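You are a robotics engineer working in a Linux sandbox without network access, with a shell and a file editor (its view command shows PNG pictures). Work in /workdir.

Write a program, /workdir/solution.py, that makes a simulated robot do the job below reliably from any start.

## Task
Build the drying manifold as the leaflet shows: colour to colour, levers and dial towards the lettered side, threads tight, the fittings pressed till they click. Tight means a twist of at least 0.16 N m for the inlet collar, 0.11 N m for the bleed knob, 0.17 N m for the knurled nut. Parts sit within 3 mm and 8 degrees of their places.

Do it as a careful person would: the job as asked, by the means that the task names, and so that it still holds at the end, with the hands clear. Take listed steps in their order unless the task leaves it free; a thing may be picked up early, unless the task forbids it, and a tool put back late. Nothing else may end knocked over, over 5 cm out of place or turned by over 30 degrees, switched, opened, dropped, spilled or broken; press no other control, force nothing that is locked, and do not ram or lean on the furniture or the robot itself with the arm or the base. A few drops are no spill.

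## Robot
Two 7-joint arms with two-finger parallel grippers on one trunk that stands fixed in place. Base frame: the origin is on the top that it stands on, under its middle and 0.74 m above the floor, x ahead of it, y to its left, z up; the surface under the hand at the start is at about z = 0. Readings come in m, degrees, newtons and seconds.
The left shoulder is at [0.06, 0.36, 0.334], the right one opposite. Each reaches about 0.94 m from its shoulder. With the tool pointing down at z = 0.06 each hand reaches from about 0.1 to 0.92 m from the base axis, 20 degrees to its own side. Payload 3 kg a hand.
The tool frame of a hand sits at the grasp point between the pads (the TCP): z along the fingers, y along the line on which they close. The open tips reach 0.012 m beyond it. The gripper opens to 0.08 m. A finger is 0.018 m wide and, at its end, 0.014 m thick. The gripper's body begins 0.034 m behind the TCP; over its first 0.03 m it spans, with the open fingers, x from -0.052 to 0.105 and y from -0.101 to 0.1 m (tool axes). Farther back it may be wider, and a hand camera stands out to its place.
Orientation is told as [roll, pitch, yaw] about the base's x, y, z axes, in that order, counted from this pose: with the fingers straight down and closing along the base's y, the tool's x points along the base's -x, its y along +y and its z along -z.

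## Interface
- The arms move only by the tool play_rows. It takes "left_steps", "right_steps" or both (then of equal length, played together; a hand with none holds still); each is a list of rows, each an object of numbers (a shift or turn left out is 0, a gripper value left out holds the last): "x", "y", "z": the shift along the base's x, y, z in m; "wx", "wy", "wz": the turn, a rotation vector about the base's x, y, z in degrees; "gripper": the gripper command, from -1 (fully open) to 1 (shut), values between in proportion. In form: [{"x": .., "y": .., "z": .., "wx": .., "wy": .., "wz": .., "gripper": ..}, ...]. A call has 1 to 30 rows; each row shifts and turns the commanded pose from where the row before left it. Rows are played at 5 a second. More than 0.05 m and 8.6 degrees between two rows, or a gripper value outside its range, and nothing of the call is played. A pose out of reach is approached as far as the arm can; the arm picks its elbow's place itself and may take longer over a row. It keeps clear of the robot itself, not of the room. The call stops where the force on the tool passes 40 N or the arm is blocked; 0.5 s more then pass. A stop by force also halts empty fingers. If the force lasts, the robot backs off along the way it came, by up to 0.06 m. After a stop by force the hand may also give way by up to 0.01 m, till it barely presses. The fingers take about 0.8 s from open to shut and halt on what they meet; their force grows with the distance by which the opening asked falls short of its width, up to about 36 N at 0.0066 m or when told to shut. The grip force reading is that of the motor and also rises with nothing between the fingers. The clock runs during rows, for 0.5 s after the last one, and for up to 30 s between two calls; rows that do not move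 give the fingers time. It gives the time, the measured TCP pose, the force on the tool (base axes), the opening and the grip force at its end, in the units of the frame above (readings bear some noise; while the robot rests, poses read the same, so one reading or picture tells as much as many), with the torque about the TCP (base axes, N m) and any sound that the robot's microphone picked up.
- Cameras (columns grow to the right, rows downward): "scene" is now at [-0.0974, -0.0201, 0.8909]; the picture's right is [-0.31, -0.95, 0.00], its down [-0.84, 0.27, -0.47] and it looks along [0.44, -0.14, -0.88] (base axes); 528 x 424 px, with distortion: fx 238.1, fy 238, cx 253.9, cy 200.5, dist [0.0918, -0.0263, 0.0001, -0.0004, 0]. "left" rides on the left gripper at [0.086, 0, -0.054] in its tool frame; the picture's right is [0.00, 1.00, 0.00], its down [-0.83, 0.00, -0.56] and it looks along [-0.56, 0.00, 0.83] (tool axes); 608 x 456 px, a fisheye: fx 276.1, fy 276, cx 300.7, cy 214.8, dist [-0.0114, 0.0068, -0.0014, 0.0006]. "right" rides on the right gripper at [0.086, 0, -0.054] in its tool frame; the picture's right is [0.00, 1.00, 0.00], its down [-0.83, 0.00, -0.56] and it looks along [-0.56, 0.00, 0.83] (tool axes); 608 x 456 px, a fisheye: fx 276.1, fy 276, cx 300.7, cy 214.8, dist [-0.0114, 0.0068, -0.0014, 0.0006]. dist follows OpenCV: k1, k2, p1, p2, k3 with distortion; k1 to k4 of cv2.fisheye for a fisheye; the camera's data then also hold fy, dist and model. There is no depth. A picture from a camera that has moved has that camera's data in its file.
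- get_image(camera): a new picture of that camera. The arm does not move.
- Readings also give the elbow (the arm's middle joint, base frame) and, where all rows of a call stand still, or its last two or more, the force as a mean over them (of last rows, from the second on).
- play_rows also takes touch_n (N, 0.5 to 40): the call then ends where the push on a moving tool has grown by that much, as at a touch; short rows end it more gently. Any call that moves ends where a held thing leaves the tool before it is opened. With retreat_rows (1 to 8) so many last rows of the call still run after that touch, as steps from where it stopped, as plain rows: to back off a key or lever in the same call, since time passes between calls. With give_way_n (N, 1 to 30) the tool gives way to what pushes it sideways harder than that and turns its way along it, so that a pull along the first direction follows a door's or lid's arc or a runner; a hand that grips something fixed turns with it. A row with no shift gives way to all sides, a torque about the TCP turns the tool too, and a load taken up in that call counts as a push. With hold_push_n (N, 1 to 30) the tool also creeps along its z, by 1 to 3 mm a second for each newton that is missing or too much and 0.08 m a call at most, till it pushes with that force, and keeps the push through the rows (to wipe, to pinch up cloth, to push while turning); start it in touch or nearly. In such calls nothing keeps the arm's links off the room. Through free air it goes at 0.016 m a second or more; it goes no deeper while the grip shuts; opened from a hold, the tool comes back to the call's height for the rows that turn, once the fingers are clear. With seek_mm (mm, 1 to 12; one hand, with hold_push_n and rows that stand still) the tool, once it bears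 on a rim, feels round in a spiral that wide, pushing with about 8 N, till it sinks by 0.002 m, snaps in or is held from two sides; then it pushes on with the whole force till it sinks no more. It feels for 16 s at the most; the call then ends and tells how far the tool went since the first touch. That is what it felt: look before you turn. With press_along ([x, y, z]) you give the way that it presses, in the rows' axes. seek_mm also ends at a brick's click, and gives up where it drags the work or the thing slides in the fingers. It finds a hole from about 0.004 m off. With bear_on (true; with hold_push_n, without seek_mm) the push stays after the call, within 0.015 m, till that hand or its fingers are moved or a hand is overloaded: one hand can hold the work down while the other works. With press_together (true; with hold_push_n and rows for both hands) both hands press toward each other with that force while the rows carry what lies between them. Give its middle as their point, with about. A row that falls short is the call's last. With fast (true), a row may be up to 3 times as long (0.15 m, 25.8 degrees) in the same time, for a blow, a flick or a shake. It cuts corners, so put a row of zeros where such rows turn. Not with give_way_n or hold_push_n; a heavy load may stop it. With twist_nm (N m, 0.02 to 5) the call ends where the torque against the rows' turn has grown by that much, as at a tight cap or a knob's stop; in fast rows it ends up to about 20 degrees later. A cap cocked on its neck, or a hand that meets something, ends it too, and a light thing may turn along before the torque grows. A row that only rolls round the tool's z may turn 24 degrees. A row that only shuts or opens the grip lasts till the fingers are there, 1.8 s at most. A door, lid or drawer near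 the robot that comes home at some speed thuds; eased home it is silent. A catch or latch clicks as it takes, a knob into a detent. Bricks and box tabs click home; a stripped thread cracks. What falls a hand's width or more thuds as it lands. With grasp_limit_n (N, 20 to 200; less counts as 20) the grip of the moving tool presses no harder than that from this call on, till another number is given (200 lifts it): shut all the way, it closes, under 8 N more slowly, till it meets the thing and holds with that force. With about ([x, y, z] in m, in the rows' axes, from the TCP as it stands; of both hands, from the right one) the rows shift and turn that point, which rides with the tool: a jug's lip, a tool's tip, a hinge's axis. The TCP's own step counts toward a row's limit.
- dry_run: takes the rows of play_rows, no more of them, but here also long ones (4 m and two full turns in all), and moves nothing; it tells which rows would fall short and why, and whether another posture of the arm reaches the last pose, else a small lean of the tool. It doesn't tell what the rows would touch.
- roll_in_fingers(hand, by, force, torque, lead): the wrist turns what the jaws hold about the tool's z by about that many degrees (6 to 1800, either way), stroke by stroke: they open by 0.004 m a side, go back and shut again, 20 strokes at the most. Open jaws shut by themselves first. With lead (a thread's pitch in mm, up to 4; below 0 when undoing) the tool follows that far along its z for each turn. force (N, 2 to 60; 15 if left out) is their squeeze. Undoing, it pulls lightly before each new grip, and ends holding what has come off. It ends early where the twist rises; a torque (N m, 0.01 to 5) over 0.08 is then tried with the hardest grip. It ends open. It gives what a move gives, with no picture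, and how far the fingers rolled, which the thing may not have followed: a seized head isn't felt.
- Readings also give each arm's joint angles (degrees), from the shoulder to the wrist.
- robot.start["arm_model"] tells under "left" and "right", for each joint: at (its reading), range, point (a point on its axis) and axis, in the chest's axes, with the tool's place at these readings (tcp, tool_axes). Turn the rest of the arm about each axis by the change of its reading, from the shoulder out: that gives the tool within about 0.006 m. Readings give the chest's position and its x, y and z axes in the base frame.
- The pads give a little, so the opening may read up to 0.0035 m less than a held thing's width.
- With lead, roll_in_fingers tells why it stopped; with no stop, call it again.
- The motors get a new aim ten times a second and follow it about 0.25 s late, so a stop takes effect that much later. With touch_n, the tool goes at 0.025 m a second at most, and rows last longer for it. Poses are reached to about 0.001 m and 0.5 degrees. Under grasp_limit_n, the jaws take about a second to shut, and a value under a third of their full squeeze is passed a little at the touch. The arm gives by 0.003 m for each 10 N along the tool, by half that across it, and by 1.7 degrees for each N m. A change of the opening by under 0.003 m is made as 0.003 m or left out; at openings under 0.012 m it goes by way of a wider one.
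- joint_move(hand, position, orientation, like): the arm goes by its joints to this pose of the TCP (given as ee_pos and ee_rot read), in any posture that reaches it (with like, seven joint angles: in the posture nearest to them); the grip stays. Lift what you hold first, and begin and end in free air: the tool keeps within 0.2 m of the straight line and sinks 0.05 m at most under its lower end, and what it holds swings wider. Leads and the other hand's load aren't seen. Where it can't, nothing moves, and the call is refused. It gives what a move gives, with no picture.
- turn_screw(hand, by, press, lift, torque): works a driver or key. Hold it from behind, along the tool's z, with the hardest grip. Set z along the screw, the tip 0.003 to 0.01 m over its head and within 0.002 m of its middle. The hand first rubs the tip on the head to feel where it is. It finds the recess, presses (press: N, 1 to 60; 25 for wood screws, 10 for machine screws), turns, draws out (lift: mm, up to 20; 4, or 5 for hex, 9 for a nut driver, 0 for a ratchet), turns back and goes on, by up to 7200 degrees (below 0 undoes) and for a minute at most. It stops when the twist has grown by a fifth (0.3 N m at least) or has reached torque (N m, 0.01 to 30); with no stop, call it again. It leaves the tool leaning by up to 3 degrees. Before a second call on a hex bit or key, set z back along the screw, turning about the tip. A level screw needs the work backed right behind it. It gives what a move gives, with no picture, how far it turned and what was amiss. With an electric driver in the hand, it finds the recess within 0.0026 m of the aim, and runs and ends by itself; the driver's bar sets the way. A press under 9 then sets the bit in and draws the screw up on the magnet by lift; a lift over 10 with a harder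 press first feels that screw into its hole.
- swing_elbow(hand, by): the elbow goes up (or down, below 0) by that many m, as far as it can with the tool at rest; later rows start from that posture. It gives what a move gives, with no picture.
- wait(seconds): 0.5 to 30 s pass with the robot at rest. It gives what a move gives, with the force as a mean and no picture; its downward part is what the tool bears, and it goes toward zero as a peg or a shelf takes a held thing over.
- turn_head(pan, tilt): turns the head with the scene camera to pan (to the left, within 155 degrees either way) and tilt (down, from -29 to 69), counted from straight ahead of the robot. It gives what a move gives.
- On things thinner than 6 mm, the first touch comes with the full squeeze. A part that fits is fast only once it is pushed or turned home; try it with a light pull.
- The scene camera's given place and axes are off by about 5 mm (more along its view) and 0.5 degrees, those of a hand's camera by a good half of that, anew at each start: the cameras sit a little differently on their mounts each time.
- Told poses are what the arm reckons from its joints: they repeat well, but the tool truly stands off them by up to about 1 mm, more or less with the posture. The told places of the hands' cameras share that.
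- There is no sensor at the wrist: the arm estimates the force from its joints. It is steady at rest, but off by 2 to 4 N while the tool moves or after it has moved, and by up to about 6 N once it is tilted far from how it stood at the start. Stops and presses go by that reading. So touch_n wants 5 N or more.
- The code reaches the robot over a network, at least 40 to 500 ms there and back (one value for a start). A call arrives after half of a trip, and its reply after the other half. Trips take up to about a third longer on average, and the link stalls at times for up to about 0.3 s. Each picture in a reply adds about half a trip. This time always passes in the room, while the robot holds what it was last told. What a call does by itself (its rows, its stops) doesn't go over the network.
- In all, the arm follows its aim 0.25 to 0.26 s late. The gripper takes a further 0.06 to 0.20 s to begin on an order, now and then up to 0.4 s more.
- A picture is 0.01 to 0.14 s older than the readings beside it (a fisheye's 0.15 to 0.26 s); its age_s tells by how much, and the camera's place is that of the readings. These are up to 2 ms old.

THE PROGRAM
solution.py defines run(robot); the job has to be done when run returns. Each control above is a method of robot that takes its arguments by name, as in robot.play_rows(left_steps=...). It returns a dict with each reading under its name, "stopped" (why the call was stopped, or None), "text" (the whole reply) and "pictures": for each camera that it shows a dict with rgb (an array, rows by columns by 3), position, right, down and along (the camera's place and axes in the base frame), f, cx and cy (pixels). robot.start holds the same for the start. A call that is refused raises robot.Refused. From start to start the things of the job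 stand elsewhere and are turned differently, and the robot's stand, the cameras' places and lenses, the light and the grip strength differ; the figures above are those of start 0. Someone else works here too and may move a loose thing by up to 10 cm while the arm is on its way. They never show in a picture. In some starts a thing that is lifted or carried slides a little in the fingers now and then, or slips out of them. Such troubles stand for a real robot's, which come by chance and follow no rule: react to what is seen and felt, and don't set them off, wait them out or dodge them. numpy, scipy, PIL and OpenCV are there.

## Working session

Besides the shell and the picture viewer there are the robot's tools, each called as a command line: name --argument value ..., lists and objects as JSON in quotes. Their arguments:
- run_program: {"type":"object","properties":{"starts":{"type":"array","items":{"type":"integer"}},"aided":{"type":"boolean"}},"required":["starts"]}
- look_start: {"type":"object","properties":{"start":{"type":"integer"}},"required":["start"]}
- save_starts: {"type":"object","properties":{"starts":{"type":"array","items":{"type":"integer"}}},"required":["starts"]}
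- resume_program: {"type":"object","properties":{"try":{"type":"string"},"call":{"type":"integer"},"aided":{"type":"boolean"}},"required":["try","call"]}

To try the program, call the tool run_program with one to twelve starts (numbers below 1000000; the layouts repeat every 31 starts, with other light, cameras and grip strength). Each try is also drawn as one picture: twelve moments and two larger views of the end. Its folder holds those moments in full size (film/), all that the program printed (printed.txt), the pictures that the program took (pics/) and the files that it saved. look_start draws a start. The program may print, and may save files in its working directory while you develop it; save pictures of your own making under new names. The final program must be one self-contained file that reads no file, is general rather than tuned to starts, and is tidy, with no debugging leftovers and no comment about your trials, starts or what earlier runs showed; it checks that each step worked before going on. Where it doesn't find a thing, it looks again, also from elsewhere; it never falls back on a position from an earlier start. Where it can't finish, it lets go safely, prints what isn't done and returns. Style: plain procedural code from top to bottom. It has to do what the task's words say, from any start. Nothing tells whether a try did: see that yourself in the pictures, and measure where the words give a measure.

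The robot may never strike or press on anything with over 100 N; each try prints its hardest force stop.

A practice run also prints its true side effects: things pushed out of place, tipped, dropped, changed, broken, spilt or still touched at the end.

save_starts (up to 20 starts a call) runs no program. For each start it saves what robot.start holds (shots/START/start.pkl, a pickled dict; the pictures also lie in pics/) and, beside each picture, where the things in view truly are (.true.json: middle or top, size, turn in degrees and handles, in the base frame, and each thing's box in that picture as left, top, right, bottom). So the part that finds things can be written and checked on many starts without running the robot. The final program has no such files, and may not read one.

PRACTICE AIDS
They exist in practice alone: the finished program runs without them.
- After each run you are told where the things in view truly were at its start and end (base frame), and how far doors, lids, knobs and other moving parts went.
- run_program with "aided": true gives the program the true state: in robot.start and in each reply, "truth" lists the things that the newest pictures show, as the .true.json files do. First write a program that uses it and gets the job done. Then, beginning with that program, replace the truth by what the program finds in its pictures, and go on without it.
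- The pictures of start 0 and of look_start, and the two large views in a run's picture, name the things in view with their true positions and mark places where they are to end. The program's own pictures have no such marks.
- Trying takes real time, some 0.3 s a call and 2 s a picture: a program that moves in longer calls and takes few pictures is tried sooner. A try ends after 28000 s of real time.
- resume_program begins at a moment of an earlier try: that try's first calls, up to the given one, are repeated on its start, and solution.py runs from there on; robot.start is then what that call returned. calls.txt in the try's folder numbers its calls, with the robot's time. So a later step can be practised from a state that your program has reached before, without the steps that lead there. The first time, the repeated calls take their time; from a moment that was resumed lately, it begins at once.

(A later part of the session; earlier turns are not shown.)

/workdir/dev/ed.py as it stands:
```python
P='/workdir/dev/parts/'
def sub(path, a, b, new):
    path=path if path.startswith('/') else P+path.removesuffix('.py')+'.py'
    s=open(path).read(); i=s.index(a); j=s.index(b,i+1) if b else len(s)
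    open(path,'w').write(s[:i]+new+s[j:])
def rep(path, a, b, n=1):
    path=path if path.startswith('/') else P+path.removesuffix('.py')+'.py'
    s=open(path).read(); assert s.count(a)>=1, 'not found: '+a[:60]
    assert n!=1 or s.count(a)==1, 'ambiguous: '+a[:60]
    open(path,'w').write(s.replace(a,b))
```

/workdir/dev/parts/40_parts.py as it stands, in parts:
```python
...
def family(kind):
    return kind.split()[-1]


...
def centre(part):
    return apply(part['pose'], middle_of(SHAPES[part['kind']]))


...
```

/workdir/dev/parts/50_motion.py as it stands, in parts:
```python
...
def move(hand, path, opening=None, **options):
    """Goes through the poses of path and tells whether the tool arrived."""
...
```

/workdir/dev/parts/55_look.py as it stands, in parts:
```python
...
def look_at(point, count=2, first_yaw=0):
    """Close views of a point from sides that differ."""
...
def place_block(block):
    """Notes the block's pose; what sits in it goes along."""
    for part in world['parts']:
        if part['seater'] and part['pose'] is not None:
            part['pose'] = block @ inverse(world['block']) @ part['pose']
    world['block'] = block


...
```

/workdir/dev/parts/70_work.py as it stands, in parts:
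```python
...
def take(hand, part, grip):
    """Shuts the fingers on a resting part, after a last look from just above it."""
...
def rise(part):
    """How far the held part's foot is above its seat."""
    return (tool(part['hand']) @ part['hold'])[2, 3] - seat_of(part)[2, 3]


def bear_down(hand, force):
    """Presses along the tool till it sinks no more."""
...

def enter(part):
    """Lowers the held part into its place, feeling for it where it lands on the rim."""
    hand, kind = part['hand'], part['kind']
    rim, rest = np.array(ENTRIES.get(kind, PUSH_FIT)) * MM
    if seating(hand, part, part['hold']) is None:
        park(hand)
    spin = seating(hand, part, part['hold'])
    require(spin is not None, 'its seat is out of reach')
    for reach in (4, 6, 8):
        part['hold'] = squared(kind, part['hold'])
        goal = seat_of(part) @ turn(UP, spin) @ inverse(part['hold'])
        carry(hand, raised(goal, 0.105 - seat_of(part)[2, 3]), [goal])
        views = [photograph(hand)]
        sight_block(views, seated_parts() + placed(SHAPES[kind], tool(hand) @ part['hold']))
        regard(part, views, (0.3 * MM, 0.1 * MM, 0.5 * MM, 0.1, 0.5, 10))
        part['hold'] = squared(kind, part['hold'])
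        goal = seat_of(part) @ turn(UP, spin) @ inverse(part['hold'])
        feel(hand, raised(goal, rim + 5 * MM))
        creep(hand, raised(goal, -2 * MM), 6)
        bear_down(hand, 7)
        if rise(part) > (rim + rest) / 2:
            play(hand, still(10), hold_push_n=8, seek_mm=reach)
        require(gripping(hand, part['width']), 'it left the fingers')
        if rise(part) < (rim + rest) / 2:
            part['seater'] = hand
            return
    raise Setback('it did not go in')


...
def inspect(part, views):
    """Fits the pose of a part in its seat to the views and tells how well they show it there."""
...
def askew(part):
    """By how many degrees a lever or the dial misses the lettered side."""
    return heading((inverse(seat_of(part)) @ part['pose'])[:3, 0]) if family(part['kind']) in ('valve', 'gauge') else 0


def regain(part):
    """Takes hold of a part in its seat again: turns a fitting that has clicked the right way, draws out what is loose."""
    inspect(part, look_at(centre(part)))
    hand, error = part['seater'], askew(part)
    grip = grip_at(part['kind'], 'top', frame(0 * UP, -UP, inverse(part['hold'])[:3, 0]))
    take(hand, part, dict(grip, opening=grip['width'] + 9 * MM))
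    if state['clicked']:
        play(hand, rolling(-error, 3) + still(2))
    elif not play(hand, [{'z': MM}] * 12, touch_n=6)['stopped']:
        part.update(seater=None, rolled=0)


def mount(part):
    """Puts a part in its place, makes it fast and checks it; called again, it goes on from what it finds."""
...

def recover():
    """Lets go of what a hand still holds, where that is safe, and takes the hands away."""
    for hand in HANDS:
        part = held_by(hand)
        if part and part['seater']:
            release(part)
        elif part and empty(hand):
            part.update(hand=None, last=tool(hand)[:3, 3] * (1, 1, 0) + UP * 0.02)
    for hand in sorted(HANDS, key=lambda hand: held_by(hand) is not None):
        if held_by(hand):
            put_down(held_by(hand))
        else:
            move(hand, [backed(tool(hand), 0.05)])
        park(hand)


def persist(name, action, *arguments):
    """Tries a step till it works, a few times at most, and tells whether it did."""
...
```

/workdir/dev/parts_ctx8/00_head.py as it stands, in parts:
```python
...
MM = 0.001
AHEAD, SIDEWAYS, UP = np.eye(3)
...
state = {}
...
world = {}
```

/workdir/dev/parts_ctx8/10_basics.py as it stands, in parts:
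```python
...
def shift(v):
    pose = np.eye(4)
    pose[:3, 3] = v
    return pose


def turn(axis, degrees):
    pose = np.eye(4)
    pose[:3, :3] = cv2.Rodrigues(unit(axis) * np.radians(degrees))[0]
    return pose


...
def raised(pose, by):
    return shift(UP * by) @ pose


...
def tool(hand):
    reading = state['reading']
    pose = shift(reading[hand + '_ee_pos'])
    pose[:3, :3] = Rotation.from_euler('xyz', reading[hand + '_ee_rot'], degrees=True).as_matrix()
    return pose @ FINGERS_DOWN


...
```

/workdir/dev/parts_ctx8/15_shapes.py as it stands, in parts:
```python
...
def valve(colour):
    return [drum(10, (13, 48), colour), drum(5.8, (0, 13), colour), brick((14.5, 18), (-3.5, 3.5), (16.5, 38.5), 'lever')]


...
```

```bash
cd /workdir && ls -d */ | head -40; cat dev/lg.py; ls tries 2>/dev/null | tail -5; for f in $(ls -d */02[14]_start*/ 02[14]_start*/ 2>/dev/null); do awk -v f=$f '/^== mount/{k=$4" "$5} /seek_mm/{print f, k, $0}' $f/log.txt | cut -c1-260; done
```

```text
dev/
pics/
runs/
shots/
start0/
import sys,re
out=[];dr=0;tw=[]
full='-t' in sys.argv
for l in open(f'/workdir/runs/{sys.argv[1]}/log.txt' if '/' not in sys.argv[1] else sys.argv[1]):
    l=l.rstrip()
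    if 'dry_run' in l: dr+=1; continue
    if 'twist_nm' in l and not full:
        m=re.search(r'p\[ *(\S+) +(\S+) +(\S+) *\].* w(\S+)',l); s=re.search(r'row (\d+) \([^)]*\): the (\w+)',l)
        tw.append(f"{float(m[3]):.0f}"+(f"{s[2][0].upper()}{s[1]}" if s else '')+('!w0' if float(m[4])<2 else '')); continue
    if tw: out.append('   tw '+' '.join(tw)); tw=[]
    if dr>3: out.append(f'   ({dr} dry)')
    dr=0
    if l.startswith('  block') and '-b' not in sys.argv: continue
    if 'regard before' in l and '-b' not in sys.argv: continue
    l=re.sub(r",? ?\"(left|right) joints allow a turn about the tool's z of\": (\[[^\]]*\]|'[^']*'|\"[^\"]*\")",'',l)
    l=re.sub(r"; the commanded pose[^'\"]*(row's line[^'\"]*)?",'',l)
    l=l.replace("the force on the tool changed by as much as was asked","touch").replace("it sank and bears again, or is held from two sides","sank").replace("stopped in row","row").replace("'stopped': ","").replace('play_rows','').replace(" hand)",")")
    l=re.sub(r"'s line, as far along as the tool got",'',l); l=re.sub(r", 'row \d+ \((left|right)\)': [\"'][^\"']*[\"']",'',l); l=re.sub(r", 'stops so far': '[^']*'",'',l)
    l=l.replace("the force on the tool passed its limit at 40 N (the readings are from after the stop)","40N").replace(" (left)","").replace(" (right)","").replace("'hold_push_n': ","hp").replace("'seek_mm': ","seek").replace("{}","").replace(" tool went since the first touch","").replace("true tilt","tt")
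    l=re.sub(r"[{}'\"]","",l); l=re.sub(r" +"," ",l).replace("[ ","[").replace(" ]","]"); l=re.sub(r" m-?\d\.\d+ w"," w",l) if not full else l
    out.append(l)
print('\n'.join(out))
runs/021_start0/ nut call    #268 play_rows l {'hold_push_n': 8, 'seek_mm': 4} {'stopped': 'stopped in row 8 (left hand): it sank and bears again, or is held from two sides; the commanded pose is now the measured one', 'the left tool went since the first touch
runs/021_start0/ blue valve    #1092 play_rows r {'hold_push_n': 8, 'seek_mm': 4} {'stopped': 'stopped in row 10 (right hand): it sank and bears again, or is held from two sides; the commanded pose is now the measured one', 'the right tool went since the first
runs/021_start1/ red valve    #765 play_rows r {'hold_push_n': 8, 'seek_mm': 4} {'stopped': 'stopped in row 10 (right hand): it sank and bears again, or is held from two sides; the commanded pose is now the measured one', 'the right tool went since the first t
runs/021_start1/ blue valve    #795 play_rows l {'hold_push_n': 8, 'seek_mm': 4} {'stopped': 'stopped in row 10 (left hand): it sank and bears again, or is held from two sides; the commanded pose is now the measured one', 'the left tool went since the first to
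runs/021_start1/ red tail    #1083 play_rows l {'hold_push_n': 8, 'seek_mm': 4} {'stopped': 'stopped in row 10 (left hand): it sank and bears again, or is held from two sides; the commanded pose is now the measured one', 'the left tool went since the first tou
runs/021_start1/ blue tail    #1157 play_rows l {'hold_push_n': 8, 'seek_mm': 4} {'stopped': 'stopped in row 10 (left hand): it sank and bears again, or is held from two sides; the commanded pose is now the measured one', 'the left tool went since the first to
runs/021_start1/ yellow tail    #1201 play_rows l {'hold_push_n': 8, 'seek_mm': 4} {'stopped': 'stopped in row 10 (left hand): it sank and bears again, or is held from two sides; the commanded pose is now the measured one', 'the left tool went since the first 
runs/021_start10/ red valve    #871 play_rows l {'hold_push_n': 8, 'seek_mm': 4} {'stopped': 'stopped in row 10 (left hand): it sank and bears again, or is held from two sides; the commanded pose is now the measured one', 'the left tool went since the first to
runs/021_start2/ nut call    #174 play_rows l {'hold_push_n': 8, 'seek_mm': 4} {'stopped': 'stopped in row 10 (left hand): it sank and bears again, or is held from two sides; the commanded pose is now the measured one', 'the left tool went since the first touc
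runs/021_start2/ gauge call    #516 play_rows r {'hold_push_n': 8, 'seek_mm': 4} {'stopped': 'stopped in row 10 (right hand): it sank and bears again, or is held from two sides; the commanded pose is now the measured one', 'the right tool went since the first 
runs/021_start2/ blue valve    #742 play_rows r {'hold_push_n': 8, 'seek_mm': 4} {'stopped': 'stopped in row 10 (right hand): it sank and bears again, or is held from two sides; the commanded pose is now the measured one', 'the right tool went since the first 
runs/021_start3/ blue valve    #1056 play_rows l {'hold_push_n': 8, 'seek_mm': 4} {'the left tool went since the first touch': [-0.0048, 0.0014, -0.0053]} p[ 363.5 -107.7   81.8] f[-6.3, 0.2, 9.6] m0.11 w19.4
runs/021_start5/ nut call    #315 play_rows r {'hold_push_n': 8, 'seek_mm': 4} {'stopped': 'stopped in row 10 (right hand): it sank and bears again, or is held from two sides; the commanded pose is now the measured one', 'the right tool went since the first to
runs/021_start5/ gauge call    #566 play_rows r {'hold_push_n': 8, 'seek_mm': 4} {'stopped': 'stopped in row 10 (right hand): it sank and bears again, or is held from two sides; the commanded pose is now the measured one', 'the right tool went since the first 
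runs/021_start7/ nut call    #261 play_rows l {'hold_push_n': 8, 'seek_mm': 4} {'the left tool went since the first touch': [-0.0012, 0.0018, -0.0014]} p[ 432.1 -127.6   81.3] f[3.8, 1.6, 8.9] m0.05 w23.7
runs/021_start7/ blue valve    #770 play_rows r {'hold_push_n': 8, 'seek_mm': 4} {'stopped': 'stopped in row 10 (right hand): it sank and bears again, or is held from two sides; the commanded pose is now the measured one', 'the right tool went since the first 
runs/021_start8/ nut call    #249 play_rows l {'hold_push_n': 8, 'seek_mm': 4} {'stopped': 'stopped in row 10 (left hand): it sank and bears again, or is held from two sides; the commanded pose is now the measured one', 'the left tool went since the first touc
runs/021_start9/ nut call    #193 play_rows l {'hold_push_n': 8, 'seek_mm': 4} {'stopped': 'stopped in row 9 (left hand): it sank and bears again, or is held from two sides; the commanded pose is now the measured one', 'the left tool went since the first touch
runs/021_start9/ stopper call    #565 play_rows l {'hold_push_n': 8, 'seek_mm': 4} {'stopped': 'stopped in row 10 (left hand): it sank and bears again, or is held from two sides; the commanded pose is now the measured one', 'the left tool went since the first 
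runs/024_start4/ filter call    #138 play_rows l {'hold_push_n': 8, 'seek_mm': 4} {'stopped': 'stopped in row 10 (left hand): it sank and bears again, or is held from two sides; the commanded pose is now the measured one', 'the left tool went since the first t
runs/024_start4/ red tail    #1063 play_rows r {'hold_push_n': 8, 'seek_mm': 4} {'stopped': 'stopped in row 10 (right hand): it sank and bears again, or is held from two sides; the commanded pose is now the measured one', 'the right tool went since the first t
runs/024_start4/ blue tail    #1146 play_rows r {'hold_push_n': 8, 'seek_mm': 4} {'stopped': 'stopped in row 10 (right hand): it sank and bears again, or is held from two sides; the commanded pose is now the measured one', 'the right tool went since the first 
runs/024_start73/ red tail    #1127 play_rows r {'hold_push_n': 8, 'seek_mm': 4} {'stopped': 'stopped in row 10 (right hand): it sank and bears again, or is held from two sides; the commanded pose is now the measured one', 'the right tool went since the first 
runs/024_start76/ red valve    #715 play_rows r {'hold_push_n': 8, 'seek_mm': 4} {'stopped': 'stopped in row 10 (right hand): it sank and bears again, or is held from two sides; the commanded pose is now the measured one', 'the right tool went since the first 
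runs/024_start76/ green valve    #817 play_rows r {'hold_push_n': 8, 'seek_mm': 4} {'stopped': 'stopped in row 10 (right hand): it sank and bears again, or is held from two sides; the commanded pose is now the measured one', 'the right tool went since the firs
runs/024_start77/ stopper call    #1197 play_rows r {'hold_push_n': 8, 'seek_mm': 4} {'stopped': 'stopped in row 10 (right hand): it sank and bears again, or is held from two sides; the commanded pose is now the measured one', 'the right tool went since the fi
runs/024_start84/ nut call    #232 play_rows r {'hold_push_n': 8, 'seek_mm': 4} {'stopped': 'stopped in row 10 (right hand): it sank and bears again, or is held from two sides; the commanded pose is now the measured one', 'the right tool went since the first t
runs/024_start84/ stopper call    #1036 play_rows r {'hold_push_n': 8, 'seek_mm': 4} {'stopped': 'stopped in row 10 (right hand): it sank and bears again, or is held from two sides; the commanded pose is now the measured one', 'the right tool went since the fi
runs/024_start84/ green valve    #1274 play_rows l {'hold_push_n': 8, 'seek_mm': 4} {'the left tool went since the first touch': [0.0043, -0.0011, -0.005]} p[ 370.3 -297.1   88.6] f[-5.7, 7.4, 10.4] m-0.1 w18.9
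```

```bash
cd /workdir && for s in 024_start73 024_start4 021_start1; do echo "#### $s"; python dev/lg.py $s -b | awk '/^== mount 14/{p=1} p' | grep -v "^ confirm\|dry\|taken" | cut -c1-230 | head -42; done; sed -n 1,126p dev/parts/15_shapes.py | grep -n -i "valve\|tail\|PORT" 
```

```text
#### 024_start73
== mount 14 blue tail call 1132 t 2268 real 2330
 take blue tail left top w12 o26 cost 0.0 lean 0
 block [406.5 -179.7] -1.1 [([0.405, -0.18, 0.04], -91.0)]
 regard before at [370.2 -107.5 128.1] tilt 0 err [1.2 0.5 0.1] tt 0
 regard after pic142 0.22 at [370.2 -107.5 128.] tilt 0 err [1.2 0.5 0.] tt 0
 #1154 l row 10: touch p[370.3 -107.4 112.2] f[0.1, -0.5, -2.1] w10.4
 #1155 l hp7 p[370.5 -107.1 112.1] f[-1.4, -1.0, 7.4] w10.3
 entered rise 1.0
 #1156 l hp26, give_way_n: 4 heard: snap p[370.8 -107.6 110.8] f[-2.4, 1.1, 26.7] w10.4
 #1157 l hp4, give_way_n: 4 p[370.4 -107.2 110.9] f[-0.5, -2.8, 3.7] w10.4
 release rise -0.2
 block [406.3 -179.6] -1.1 [([0.405, -0.18, 0.04], -91.0)]
 inspect pic143 0.51 rise -2.9 at [369.7 -106.7 91.2] tilt 0 err [0.7 0.3 -2.8] tt 0
== mount 15 yellow tail call 1160 t 2322 real 2369
== free 15 yellow tail call 1167 t 2336 real 2377
 take yellow tail right any w26 o40 cost 3.4 lean 0
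 put down yellow tail w18.8
 #1182 r row 4: touch p[256.9 2.1 22.] f[0.6, 2.9, 1.4] w18.8
 release rise -54.1
 take yellow tail left foot w17 o31 cost 0.0 lean 0
 regard before at [380.1 -11.6 223.9] tilt 45
 regard after pic151 0.43 at [380.7 -8.9 223.1] tilt 52
 handed w10.4
 block [406.8 -180.5] -1.1 [([0.405, -0.18, 0.04], -91.0)]
 regard before at [368. -203.3 127.8] tilt 0
 regard after pic152 0.36 at [368. -203.3 127.7] tilt 0
 #1221 r row 11: touch p[368.2 -203.2 111.9] f[0.1, 0.9, -0.1] w10.4
 #1222 r hp7 p[368.5 -203. 111.6] f[-1.8, -0.6, 7.3] w10.4
 entered rise 0.3
 #1223 r hp26, give_way_n: 4 heard: snap p[369.6 -202.8 110.4] f[-1.1, -1.7, 24.7] w10.4
 #1224 r hp4, give_way_n: 4 p[368.4 -203.2 110.4] f[2.0, 1.0, 4.3] w10.4
 release rise -0.9
 block [406.8 -180.7] -1.1 [([0.405, -0.18, 0.04], -91.0)]
 inspect pic153 0.50 rise -0.4 at [368.3 -203.9 93.8] tilt 0
== mount 16 green tail call 1227 t 2451 real 2451
 take green tail right foot w17 o26 cost 2.7 lean 0
 regard before at [379.8 10.8 223.9] tilt 45
 regard after pic158 0.39 at [379.8 6.9 221.6] tilt 51
 handed w10.6
 block [406.5 -179.5] -1.1 [([0.405, -0.18, 0.04], -91.0)]
 regard before at [366.2 -299.6 127.9] tilt 1
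 regard after pic159 0.19 at [366.3 -299.7 127.9] tilt 1
#### 024_start4
== mount 14 blue tail call 1068 t 2134 real 2219
 take blue tail right foot w17 o31 cost 2.6 lean 15
 regard before at [380.5 16.1 222.3] tilt 53 err [0.5 2.1 1.3] tt 53
 regard after pic141 0.47 at [380.2 12. 220.1] tilt 56 err [0.2 -2. -0.9] tt 53
!! blue tail: the other hand did not close on it
 put down blue tail w15.5
 release rise -51.8
 #1108 joint_move r hand: right, position: [0.33, -0.68, 0.33], orientation: [0, 0, -30], like: [-20.0, -25.0, -28.0, 142.0, -13.0, 61.0, -9.0] p[330.3 -680. 330.1] f[-2.4, 0.4, 1.4] w25.5
== mount 14 blue tail call 1108 t 2222 real 2266
 take blue tail left foot w17 o31 cost 0.0 lean 0
 regard before at [380.9 -11.7 224.3] tilt 45 err [-0.1 -0.7 0.3] tt 46
 regard after pic146 0.41 at [380.4 -9.3 223.5] tilt 49 err [-0.6 1.7 -0.5] tt 46
 handed w10.5
 block [406.9 -177.] -1.5 [([0.405, -0.178, 0.04], -91.0)]
 regard before at [370.6 -104.9 128.1] tilt 0 err [-0.4 0.1 -0.9] tt 1
 regard after pic147 0.21 at [370.6 -104.9 127.9] tilt 0 err [-0.4 0.1 -1.1] tt 1
 #1144 r row 5: touch p[371. -104.3 122.9] f[-1.3, -1.1, -0.2] w10.5
 #1145 r hp7 p[371.3 -103.6 122.5] f[-3.0, -2.1, 7.9] w10.5
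 #1146 r hp8, seek4 row 10: sank, the right: [-0.001, -0.001, -0.0106] p[370.4 -104.4 111.6] f[-1.7, -0.7, 1.3] w10.5
 entered rise 1.0
 #1147 r hp26, give_way_n: 4 heard: snap p[370.8 -104.2 110.4] f[-3.0, -2.6, 26.5] w10.5
 #1148 r hp4, give_way_n: 4 p[369.3 -105.1 110.6] f[1.0, -1.2, 6.2] w10.5
 release rise -0.0
 block [406.1 -176.9] -1.0 [([0.405, -0.178, 0.04], -91.0)]
 inspect pic148 0.46 rise -1.0 at [369.4 -104.4 92.6] tilt 0 err [0.4 0.6 -1.4] tt 2
== mount 15 yellow tail call 1151 t 2303 real 2320
 take yellow tail right foot w17 o26 cost 2.7 lean 0
 regard before at [380.6 10.4 224.2] tilt 45
 regard after pic153 0.45 at [380.8 7.6 223.6] tilt 51
 handed w10.5
 block [404.9 -177.7] -1.0 [([0.405, -0.178, 0.04], -91.0)]
 regard before at [367.5 -200.3 128.] tilt 0
 regard after pic154 0.42 at [367.4 -200.3 127.7] tilt 0
 #1186 l row 10: touch p[367.5 -201.2 111.] f[-0.7, 0.4, 0.7] w10.5
 #1187 l hp7 p[367.6 -201.5 110.9] f[-2.0, 2.7, 6.6] w10.5
 entered rise 0.3
 #1188 l hp26, give_way_n: 4 heard: snap p[367.3 -201.2 109.7] f[-2.7, 4.1, 26.8] w10.5
 #1189 l hp4, give_way_n: 4 p[367.1 -200.4 109.7] f[0.4, -1.4, 3.8] w10.5
 release rise -0.9
 block [404.8 -177.8] -0.9 [([0.405, -0.178, 0.04], -91.0)]
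 inspect pic155 0.43 rise -1.7 at [366.3 -200.9 91.9] tilt 0
== mount 16 green tail call 1192 t 2372 real 2368
#### 021_start1
== mount 14 blue tail call 1088 t 2211 real 2150
== free 14 blue tail call 1095 t 2226 real 2158
 take blue tail left any w46 o60 cost 6.1 lean 0
 put down blue tail w45.0
 #1113 l row 3: touch p[263. -3.4 23.3] f[1.2, 2.3, 0.1] w45.0
 release rise -53.1
 take blue tail right foot w17 o26 cost 3.6 lean 0
 #1125 joint_move l hand: left, position: [0.33, 0.68, 0.33], orientation: [0, 0, 30], like: [-20.0, -25.0, -28.0, 142.0, -13.0, 61.0, -9.0] p[331. 679.4 330.] f[1.5, 0.5, -1.2] w79.9
 regard before at [379.4 11.8 225.6] tilt 45 err [0.4 -1.2 -1.4] tt 45
 regard after pic168 0.46 at [379.1 11.9 226.3] tilt 50 err [0.1 -1.1 -0.7] tt 45
 handed w10.4
 block [407.2 21.8] -0.3 [([0.404, 0.02, 0.04], -90.0)]
 regard before at [369.8 92.4 127.9] tilt 0 err [-0.2 0.4 -0.1] tt 0
 regard after pic169 0.19 at [369.8 92.4 127.9] tilt 0 err [-0.2 0.4 -0.1] tt 0
 #1155 l row 1: touch p[370.6 93.5 123.2] f[0.5, 1.0, -1.0] w10.4
 #1156 l hp7 p[370.7 93.2 122.7] f[-0.1, 0.6, 7.1] w10.4
 #1157 l hp8, seek4 row 10: sank, the left: [-0.001, -0.0007, -0.0102] p[369.8 92.6 112.2] f[1.4, 0.4, 0.5] w10.4
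 entered rise 1.7
 #1158 l hp26, give_way_n: 4 heard: snap p[370.3 92.1 110.9] f[-1.4, 1.6, 26.7] w10.4
 #1159 l hp4, give_way_n: 4 p[369.5 92.8 110.9] f[2.1, -0.9, 5.1] w10.4
 release rise 0.4
 block [405.7 20.9] -0.3 [([0.404, 0.02, 0.04], -90.0)]
 inspect pic170 0.45 rise -1.2 at [368.1 93.1 92.5] tilt 0 err [0.1 1.1 -1.5] tt 2
== mount 15 yellow tail call 1162 t 2363 real 2255
 take yellow tail right foot w17 o31 cost 0.0 lean 0
 regard before at [380. 12.1 223.7] tilt 45
 regard after pic175 0.44 at [379.6 10.7 224.] tilt 51
 #1193 joint_move r hand: right, position: [0.33, -0.68, 0.33], orientation: [0, 0, -30], like: [-20.0, -25.0, -28.0, 142.0, -13.0, 61.0, -9.0] p[330.2 -679.8 330.2] f[-0.8, 0.9, 0.4] w28.8
 handed w10.4
 block [406.6 20.8] -0.7 [([0.404, 0.02, 0.04], -90.0)]
 regard before at [367. -3.4 127.9] tilt 0 err [0. 0.6 -0.1] tt 1
 regard after pic176 0.24 at [367. -3.4 127.8] tilt 0 err [0. 0.6 -0.2] tt 1
 #1199 l row 1: touch p[369.1 -2.5 122.7] f[0.6, 1.3, -0.8] w10.4
 #1200 l hp7 p[369.4 -3.4 122.5] f[0.0, 1.8, 7.1] w10.4
 #1201 l hp8, seek4 row 10: sank, the left: [-0.0014, 0.0002, -0.0101] p[368.2 -3. 112.3] f[0.5, 1.6, 0.0] w10.4
 entered rise 1.7
 #1202 l hp26, give_way_n: 4 heard: snap p[368.5 -3.6 110.5] f[-2.5, 4.7, 26.5] w10.4
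 #1203 l hp4, give_way_n: 4 p[367.4 -2.6 110.6] f[2.0, -0.3, 2.4] w10.4
 release rise -0.0
 block [406.2 20.5] -0.7 [([0.404, 0.02, 0.04], -90.0)]
 inspect pic177 0.47 rise -1.8 at [367.9 -2.8 91.9] tilt 0 err [0.9 0.2 -2.1] tt 1
== mount 16 green tail call 1206 t 2443 real 2321
86:PORTS = [('red', 120), ('blue', 72), ('black', 24), ('yellow', -24), ('black', -72), ('green', -120)]
87:PORT_ROW, BACK_ROW = -38, 28
93:BLOCK_FACE = BLOCK_BODY + [disc(15, 0, colour, (PORT_ROW, y)) for colour, y in PORTS]
104:def valve(colour):
108:def tail(colour):
124:COLOURS = [colour for colour, _ in PORTS if colour != 'black']
125:SHAPES.update({colour + ' valve': valve(colour) for colour in COLOURS})
126:SHAPES.update({colour + ' tail': tail(colour) for colour in COLOURS})
```

```bash
cd /workdir && cat dev/parts/50_motion.py; sed -n 100,112p dev/parts/15_shapes.py; cat dev/exp1.py
```

```text
# ---------------------------------------------------------------- moving

CRUISE = 0.135
PARKED = np.array([-20.0, -25, -28, 142, -13, 61, -9])


class Setback(Exception):
    """A step didn't work."""


def require(condition, trouble):
    if not condition:
        raise Setback(trouble)


def command(name, **arguments):
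    state['reading'] = getattr(state['robot'], name)(**arguments)
    heard = str(state['reading'].get('heard'))
    if 'snap' in heard or 'pop' in heard:
        state['clicked'] = heard.rfind('snap') > heard.rfind('pop')
    return state['reading']


def width(hand):
    return state['reading'][hand + '_width']


def row_of(step, twist):
    return {key: float(value) for key, value in zip(('x', 'y', 'z', 'wx', 'wy', 'wz'), np.r_[step, twist])}


def rows_along(start, path, stride=0.048):
    rows = []
    for pose in path:
        step, twist = gap(start, pose)
        count = int(max(length(step) / stride, length(twist) / 8.4)) + 1
        rows += [row_of(step / count, twist / count) for _ in range(count)]
        start = pose
    return rows


def gripper(opening):
    return {'gripper': 1 - opening / 0.04}


def still(count):
    return [{'x': 0.0} for _ in range(count)]


def play(hand, rows, **options):
    for first in range(0, len(rows), 30):
        reply = command('play_rows', **{hand + '_steps': rows[first:first + 30]}, **options)
        if reply['stopped']:
            break
    return reply


def move(hand, path, opening=None, **options):
    """Goes through the poses of path and tells whether the tool arrived."""
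    rows = rows_along(tool(hand), path) + still(2)
    if opening is not None:
        rows[0].update(gripper(opening))
    play(hand, rows, **options)
    distance, angle = apart(tool(hand), path[-1])
    return distance < 4 * MM and angle < 3


def feel(hand, goal, force=6):
    """Goes to goal unless something is in the way; a first stop may be noise, so it tries once more."""
    return move(hand, [goal], touch_n=force) or move(hand, [goal], touch_n=force)


def creep(hand, goal, force):
    """Goes slowly towards goal till it touches something."""
    play(hand, rows_along(tool(hand), [goal], 2 * MM), touch_n=force)


def jaws(hand, opening):
    play(hand, [gripper(opening)] + still(1))


def backed(pose, by):
    return pose @ shift(-UP * by)


def held_by(hand):
    return next((part for part in world['parts'] if part['hand'] == hand), None)


def lift_needed(shape, pose):
    """How far a shape that rides on the tool has to be raised from this pose to pass over everything."""
    lift = max(0, CRUISE - apply(pose, corners_of(shape))[:, 2].min())
    while 'board' in world and clearance(placed(shape, raised(pose, lift)), placed(LEAFLET, world['board'])) < 0.015:
        lift += 0.02
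    return lift


def crossing(hand, start, goal, long_way):
    """Poses that lead from start to goal round the arm's own foot, rolling the short or the long way."""
    swing = angle_between(start[:3, 2], goal[:3, 2])
    axis = cross(start[:3, 2], goal[:3, 2]) + 1e-9 * AHEAD
    rest = inverse(turn(axis, swing) @ start) @ goal
    roll = heading(rest[:3, 0])
    roll -= 360 * np.sign(roll) * long_way
    foot = arms[hand]['points'][0][:2]
    count = int(max(apart(start, goal)[0] / 0.095, np.hypot(swing, roll) / 24.5)) + 1
    path = []
    for part in np.linspace(0, 1, count + 1):
        pose = turn(axis, swing * part) @ start @ turn(UP, roll * part)
        pose[:3, 3] = start[:3, 3] + part * (goal[:3, 3] - start[:3, 3])
        pose[:2, 3] = foot + unit(pose[:2, 3] - foot) * max(0.31 * (0 < part < 1), length(pose[:2, 3] - foot))
        path.append(pose)
    return path


def allowed(hand, path):
    """Whether the robot itself finds a path in reach."""
    rows = [row_of(*gap(a, b)) for a, b in zip([tool(hand)] + path, path)]
    return 'every row is in reach' in state['robot'].dry_run(**{hand + '_steps': rows[:30]})


def route(hand, goal, onward=(), ask=False):
    """A path up, over everything and down to goal from which the arm can go on through more poses; or None.

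    Close to the arm's own foot the tool comes and goes along its own axis."""
    part = held_by(hand)
    shape = hand_shape(0.08) + (placed(SHAPES[part['kind']], part['hold']) if part else [])
    start, end = (backed(pose, 0.1 * (length(pose[:2, 3] - arms[hand]['points'][0][:2]) < 0.22)) for pose in (tool(hand), goal))
    for long_way in (False, True):
        path = crossing(hand, start, end, long_way)
        lifts = np.array([lift_needed(shape, pose) for pose in path])
        levels = lifts + [pose[2, 3] for pose in path]
        levels = np.minimum(np.maximum.accumulate(levels), np.maximum.accumulate(levels[::-1])[::-1])
        path = [raised(pose, level - pose[2, 3]) for pose, level in zip(path, levels)] + [goal]
        if follow(hand, path + list(onward), joints(hand)) and (not ask or allowed(hand, path + list(onward))):
            return path
    return None


def travel(hand, goal, opening=None, onward=()):
    """Takes the tool over everything to goal, feeling its way down at the end."""
    path = route(hand, goal, onward, True)
    require(path, 'out of reach')
    if goal[2, 3] > CRUISE + 0.04:
        require(move(hand, path, opening), 'stopped on the way')
    else:
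        require(move(hand, path[:-1], opening) and feel(hand, goal), 'stopped on the way')


def hoist(hand):
    """Raises the tool well over everything; where a joint's end or the robot's body hinders that, it sidesteps or turns."""
    for _ in range(15):
        pose = tool(hand)
        if pose[2, 3] > 0.3:
            return
        aside = unit(np.r_[0.4, arms[hand]['points'][0][1], 0] - pose[:3, 3] * (1, 1, 0))
        righted = spun(pose, turn(cross(pose[:3, 2], -UP), min(angle_between(pose[:3, 2], -UP), 15)))
        goals = [raised(pose, 0.33 - pose[2, 3])] + [
            shift(aside * by + UP * up) @ each @ turn(UP, roll)
            for by, up in ((0, 0.04), (0.04, 0.04), (0.04, 0.01)) for each in (pose, righted) for roll in (0, 20, -20)]
        goal = next((goal for goal in goals if allowed(hand, [goal])), goals[-1])
        move(hand, [goal])
    raise Setback('the arm cannot rise')


def park(hand):
    """Takes a hand out to its own side, and untwists the arm if need be."""
    side = 1 if hand == 'left' else -1
    spot = tool_down([0.33, 0.68 * side, 0.33], 30 * side)
    if abs(joints(hand) - PARKED).max() < 40 and apart(tool(hand), spot)[0] < 0.01:
        return
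    path = route(hand, spot)
    if not (path and move(hand, path)) or abs(joints(hand) - PARKED).max() >= 40:
        hoist(hand)
        command('joint_move', hand=hand, position=spot[:3, 3].tolist(), orientation=[0, 0, 30 * side], like=PARKED.tolist())
ARM_FOOT = [drum(62, (0, 400), None), piece([(x, y * side, z) for side in (1, -1) for x, y, z in (
    (74, 30, 0), (45, 72, 0), (-150, 97, 0), (62, 25, 140), (25, 62, 140), (-150, 70, 110))], None)]


def valve(colour):
    return [drum(10, (13, 48), colour), drum(5.8, (0, 13), colour), brick((14.5, 18), (-3.5, 3.5), (16.5, 38.5), 'lever')]


def tail(colour):
    return [drum(8.5, (13, 26), colour), drum(5, (0, 13), colour), drum(6, (26, 46), colour)]


SHAPES = {
exec(open('/workdir/dev/main.py').read().split("_run = run")[0])
def which(start):
    for k in range(31):
        s = pickle.load(open(f'/workdir/shots/{k}/start.pkl', 'rb'))
        if np.allclose(s['left_ee_pos'], start['left_ee_pos'], atol=3e-4) and np.allclose(s['right_ee_pos'], start['right_ee_pos'], atol=3e-4): return k
def from_cache(k):
    c = pickle.load(open(f'/workdir/dev/cache/{k}.pkl', 'rb')); cameras.update(c['cameras'])
    w = pickle.load(open(f'/workdir/dev/cache/w{k}.pkl', 'rb')); world.update(w); world['parts'] = kit(); world['misses'] = []
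    for p, o in zip(world['parts'], w['parts']): p['pose'] = o['pose']; p['score'] = o.get('score', 0.6)
def run(robot):
    robot = Proxy(robot); k = which(robot.start); log('layout', k)
    state.update(robot=robot, reading=robot.start, clicked=False); read_arms(robot.start); world['parts'] = kit()
    try:
        for hand in HANDS:
            move(hand, [raised(tool(hand), max(0, 0.33 - tool(hand)[2, 3]))]); park(hand)
        from_cache(k)
        exec(open('/workdir/dev/exp_body.py').read(), globals(), dict(k=k, P=world['parts'], robot=robot))
    finally:
        log(f"cpu {time.process_time():.0f}")
        log(f"== end call {D['n']} t {state['reading']['t']:.0f} real {time.time() - T0:.0f}")
```

```bash
cd /workdir && cat > /tmp/e.py <<'EOF'
exec(open('/workdir/dev/ed.py').read())
rep('70_work', '''def enter(part):
''', '''def peck(part, level):
    """Sets a part down anew round the spot where it met the rim, till it sinks; rubbing would turn what it stands on."""
    hand = part['hand']
    above = raised(tool(hand), 2 * MM)
    for index in range(2, 14):
        if rise(part) > level:
            offset = turn(UP, 137.5 * index)[:3, 0] * 0.75 * MM * np.sqrt(index)
            move(hand, [raised(tool(hand), 2 * MM), shift(offset) @ above])
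            bear_down(hand, 7)


def enter(part):
''')
rep('70_work', '''        bear_down(hand, 7)
        if rise(part) > (rim + rest) / 2:
''', '''        bear_down(hand, 7)
        if family(kind) == 'tail':
            peck(part, (rim + rest) / 2)
        if rise(part) > (rim + rest) / 2:
''')
rep('70_work', '''    take(hand, part, dict(grip, opening=grip['width'] + 9 * MM))
''', '''    under_tail = family(part['kind']) == 'valve' and world['parts'][-1]['mounted']
    take(hand, part, dict(grip, pose=raised(grip['pose'], 9 * MM * under_tail), opening=grip['width'] + 9 * MM))
''')
rep('70_work', '''def recover():
''', '''def straighten(valve):
    """Checks a valve's lever once the tails are on, and turns it back if it has gone round."""
    inspect(valve, look_at(centre(valve)))
    if abs(askew(valve)) > 5:
        valve['mounted'], state['clicked'] = False, True
        mount(valve)
    valve['mounted'] = True


def recover():
''')
rep('70_work', '''        for part in world['parts']:
            if not persist(part['kind'], mount, part):
                break
''', '''        if all(persist(part['kind'], mount, part) for part in world['parts']):
            for part in world['parts']:
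                if family(part['kind']) == 'valve':
                    persist(part['kind'], straighten, part)
''')
EOF
python /tmp/e.py; export OMP_NUM_THREADS=1 OPENBLAS_NUM_THREADS=1; cat dev/lib.py | head -40; time python dev/t_plan.py 17
```

```text
import glob, pickle, sys, os, re, time
for _f in sorted(glob.glob('/workdir/dev/parts/*.py')):
    exec(compile(open(_f).read(), _f, 'exec'))
def surveys():
    out = {}
    for f in sorted(glob.glob('/workdir/runs/*/survey.pkl')):
        if '/010_' in f: continue
        out[int(re.search(r'start(\d+)', f).group(1))] = f
    return dict(sorted(out.items()))
def load(p): return pickle.load(open(p, 'rb'))
def save(p, im): cv2.imwrite(p, np.ascontiguousarray(im[..., ::-1]) if im.ndim == 3 else im)
def tile(ims, cols):
    h = max(i.shape[0] for i in ims); w = max(i.shape[1] for i in ims)
    out = np.zeros((h * ((len(ims) + cols - 1) // cols), w * cols, 3), np.uint8)
    for k, i in enumerate(ims):
        out[(k // cols) * h:(k // cols) * h + i.shape[0], (k % cols) * w:(k % cols) * w + i.shape[1]] = i if i.ndim == 3 else i[..., None]
    return out
def crop(view, centre, half, zoom, image=None):
    c = project(view, np.array(centre, float))
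    M = np.array([[zoom, 0, (half - c[0]) * zoom], [0, zoom, (half - c[1]) * zoom]])
    return cv2.warpAffine(view['rgb'] if image is None else image, M, (int(2 * half * zoom),) * 2, flags=cv2.INTER_CUBIC), M
def label(im, text):
    cv2.putText(im, text, (2, 11), 0, 0.4, (0, 0, 0), 3); cv2.putText(im, text, (2, 11), 0, 0.4, (255, 255, 0), 1); return im
def draw(im, M, view, shape, pose, colour=(0, 255, 0), screens=()):
    _, px, n, p, _ = marks(shape, pose, view, screens, size_of(shape) / 25)
    for q in px @ M[:, :2].T + M[:, 2]: cv2.circle(im, tuple(np.int32(q * 16)), 10, colour, -1, cv2.LINE_AA, 4)
    return im
def fresh(d):
    for c in cameras.values(): c['mount'] = np.zeros(6); c['gains'] = np.ones(3, np.float32)
    world.update(cloths=[], parts=[], misses=[])
    for v in d['views']:
        if 'hand' not in v: v['hand'] = placed(hand_shape(v['opening'])[:3], v['tool']) if v['camera'] in HANDS else []
        develop(v)
    state['reading'] = d['start']; read_arms(d['start'])
np.set_printoptions(suppress=True, linewidth=200, precision=2)
def cached(k):
    d = load(surveys()[k]); fresh(d); c = load(f'/workdir/dev/cache/{k}.pkl')
    cameras.update(c['cameras']); world.update(block=c['block'], board=c['board'])
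    for v in d['views']: develop(v)
    return d
17: [col lt0] <push sto> [sto la3] <push bluval> [bluval la11] [fil rt0] [bluval lf1] [bluval lf0] NOPLACE [bluval lf0] NOPLACE [bluval lf0] NOPLACE <roll redtai> [redtai ra5] [yeltai ra7] | [eye lt2] [sto ra3] [redval la3] [bluval la3] [yelval la3] [redtai lt0] [redtai lf0] NOPLACE [redtai lf0] NOPLACE [redtai lf0] NOPLACE [redtai lf0] NOPLACE [redtai lf0] NOPLACE **greval STUCK** [blutai ra5] [gretai rt1] 57s
real	0m57.944s
user	0m57.711s
sys	0m0.085s
```

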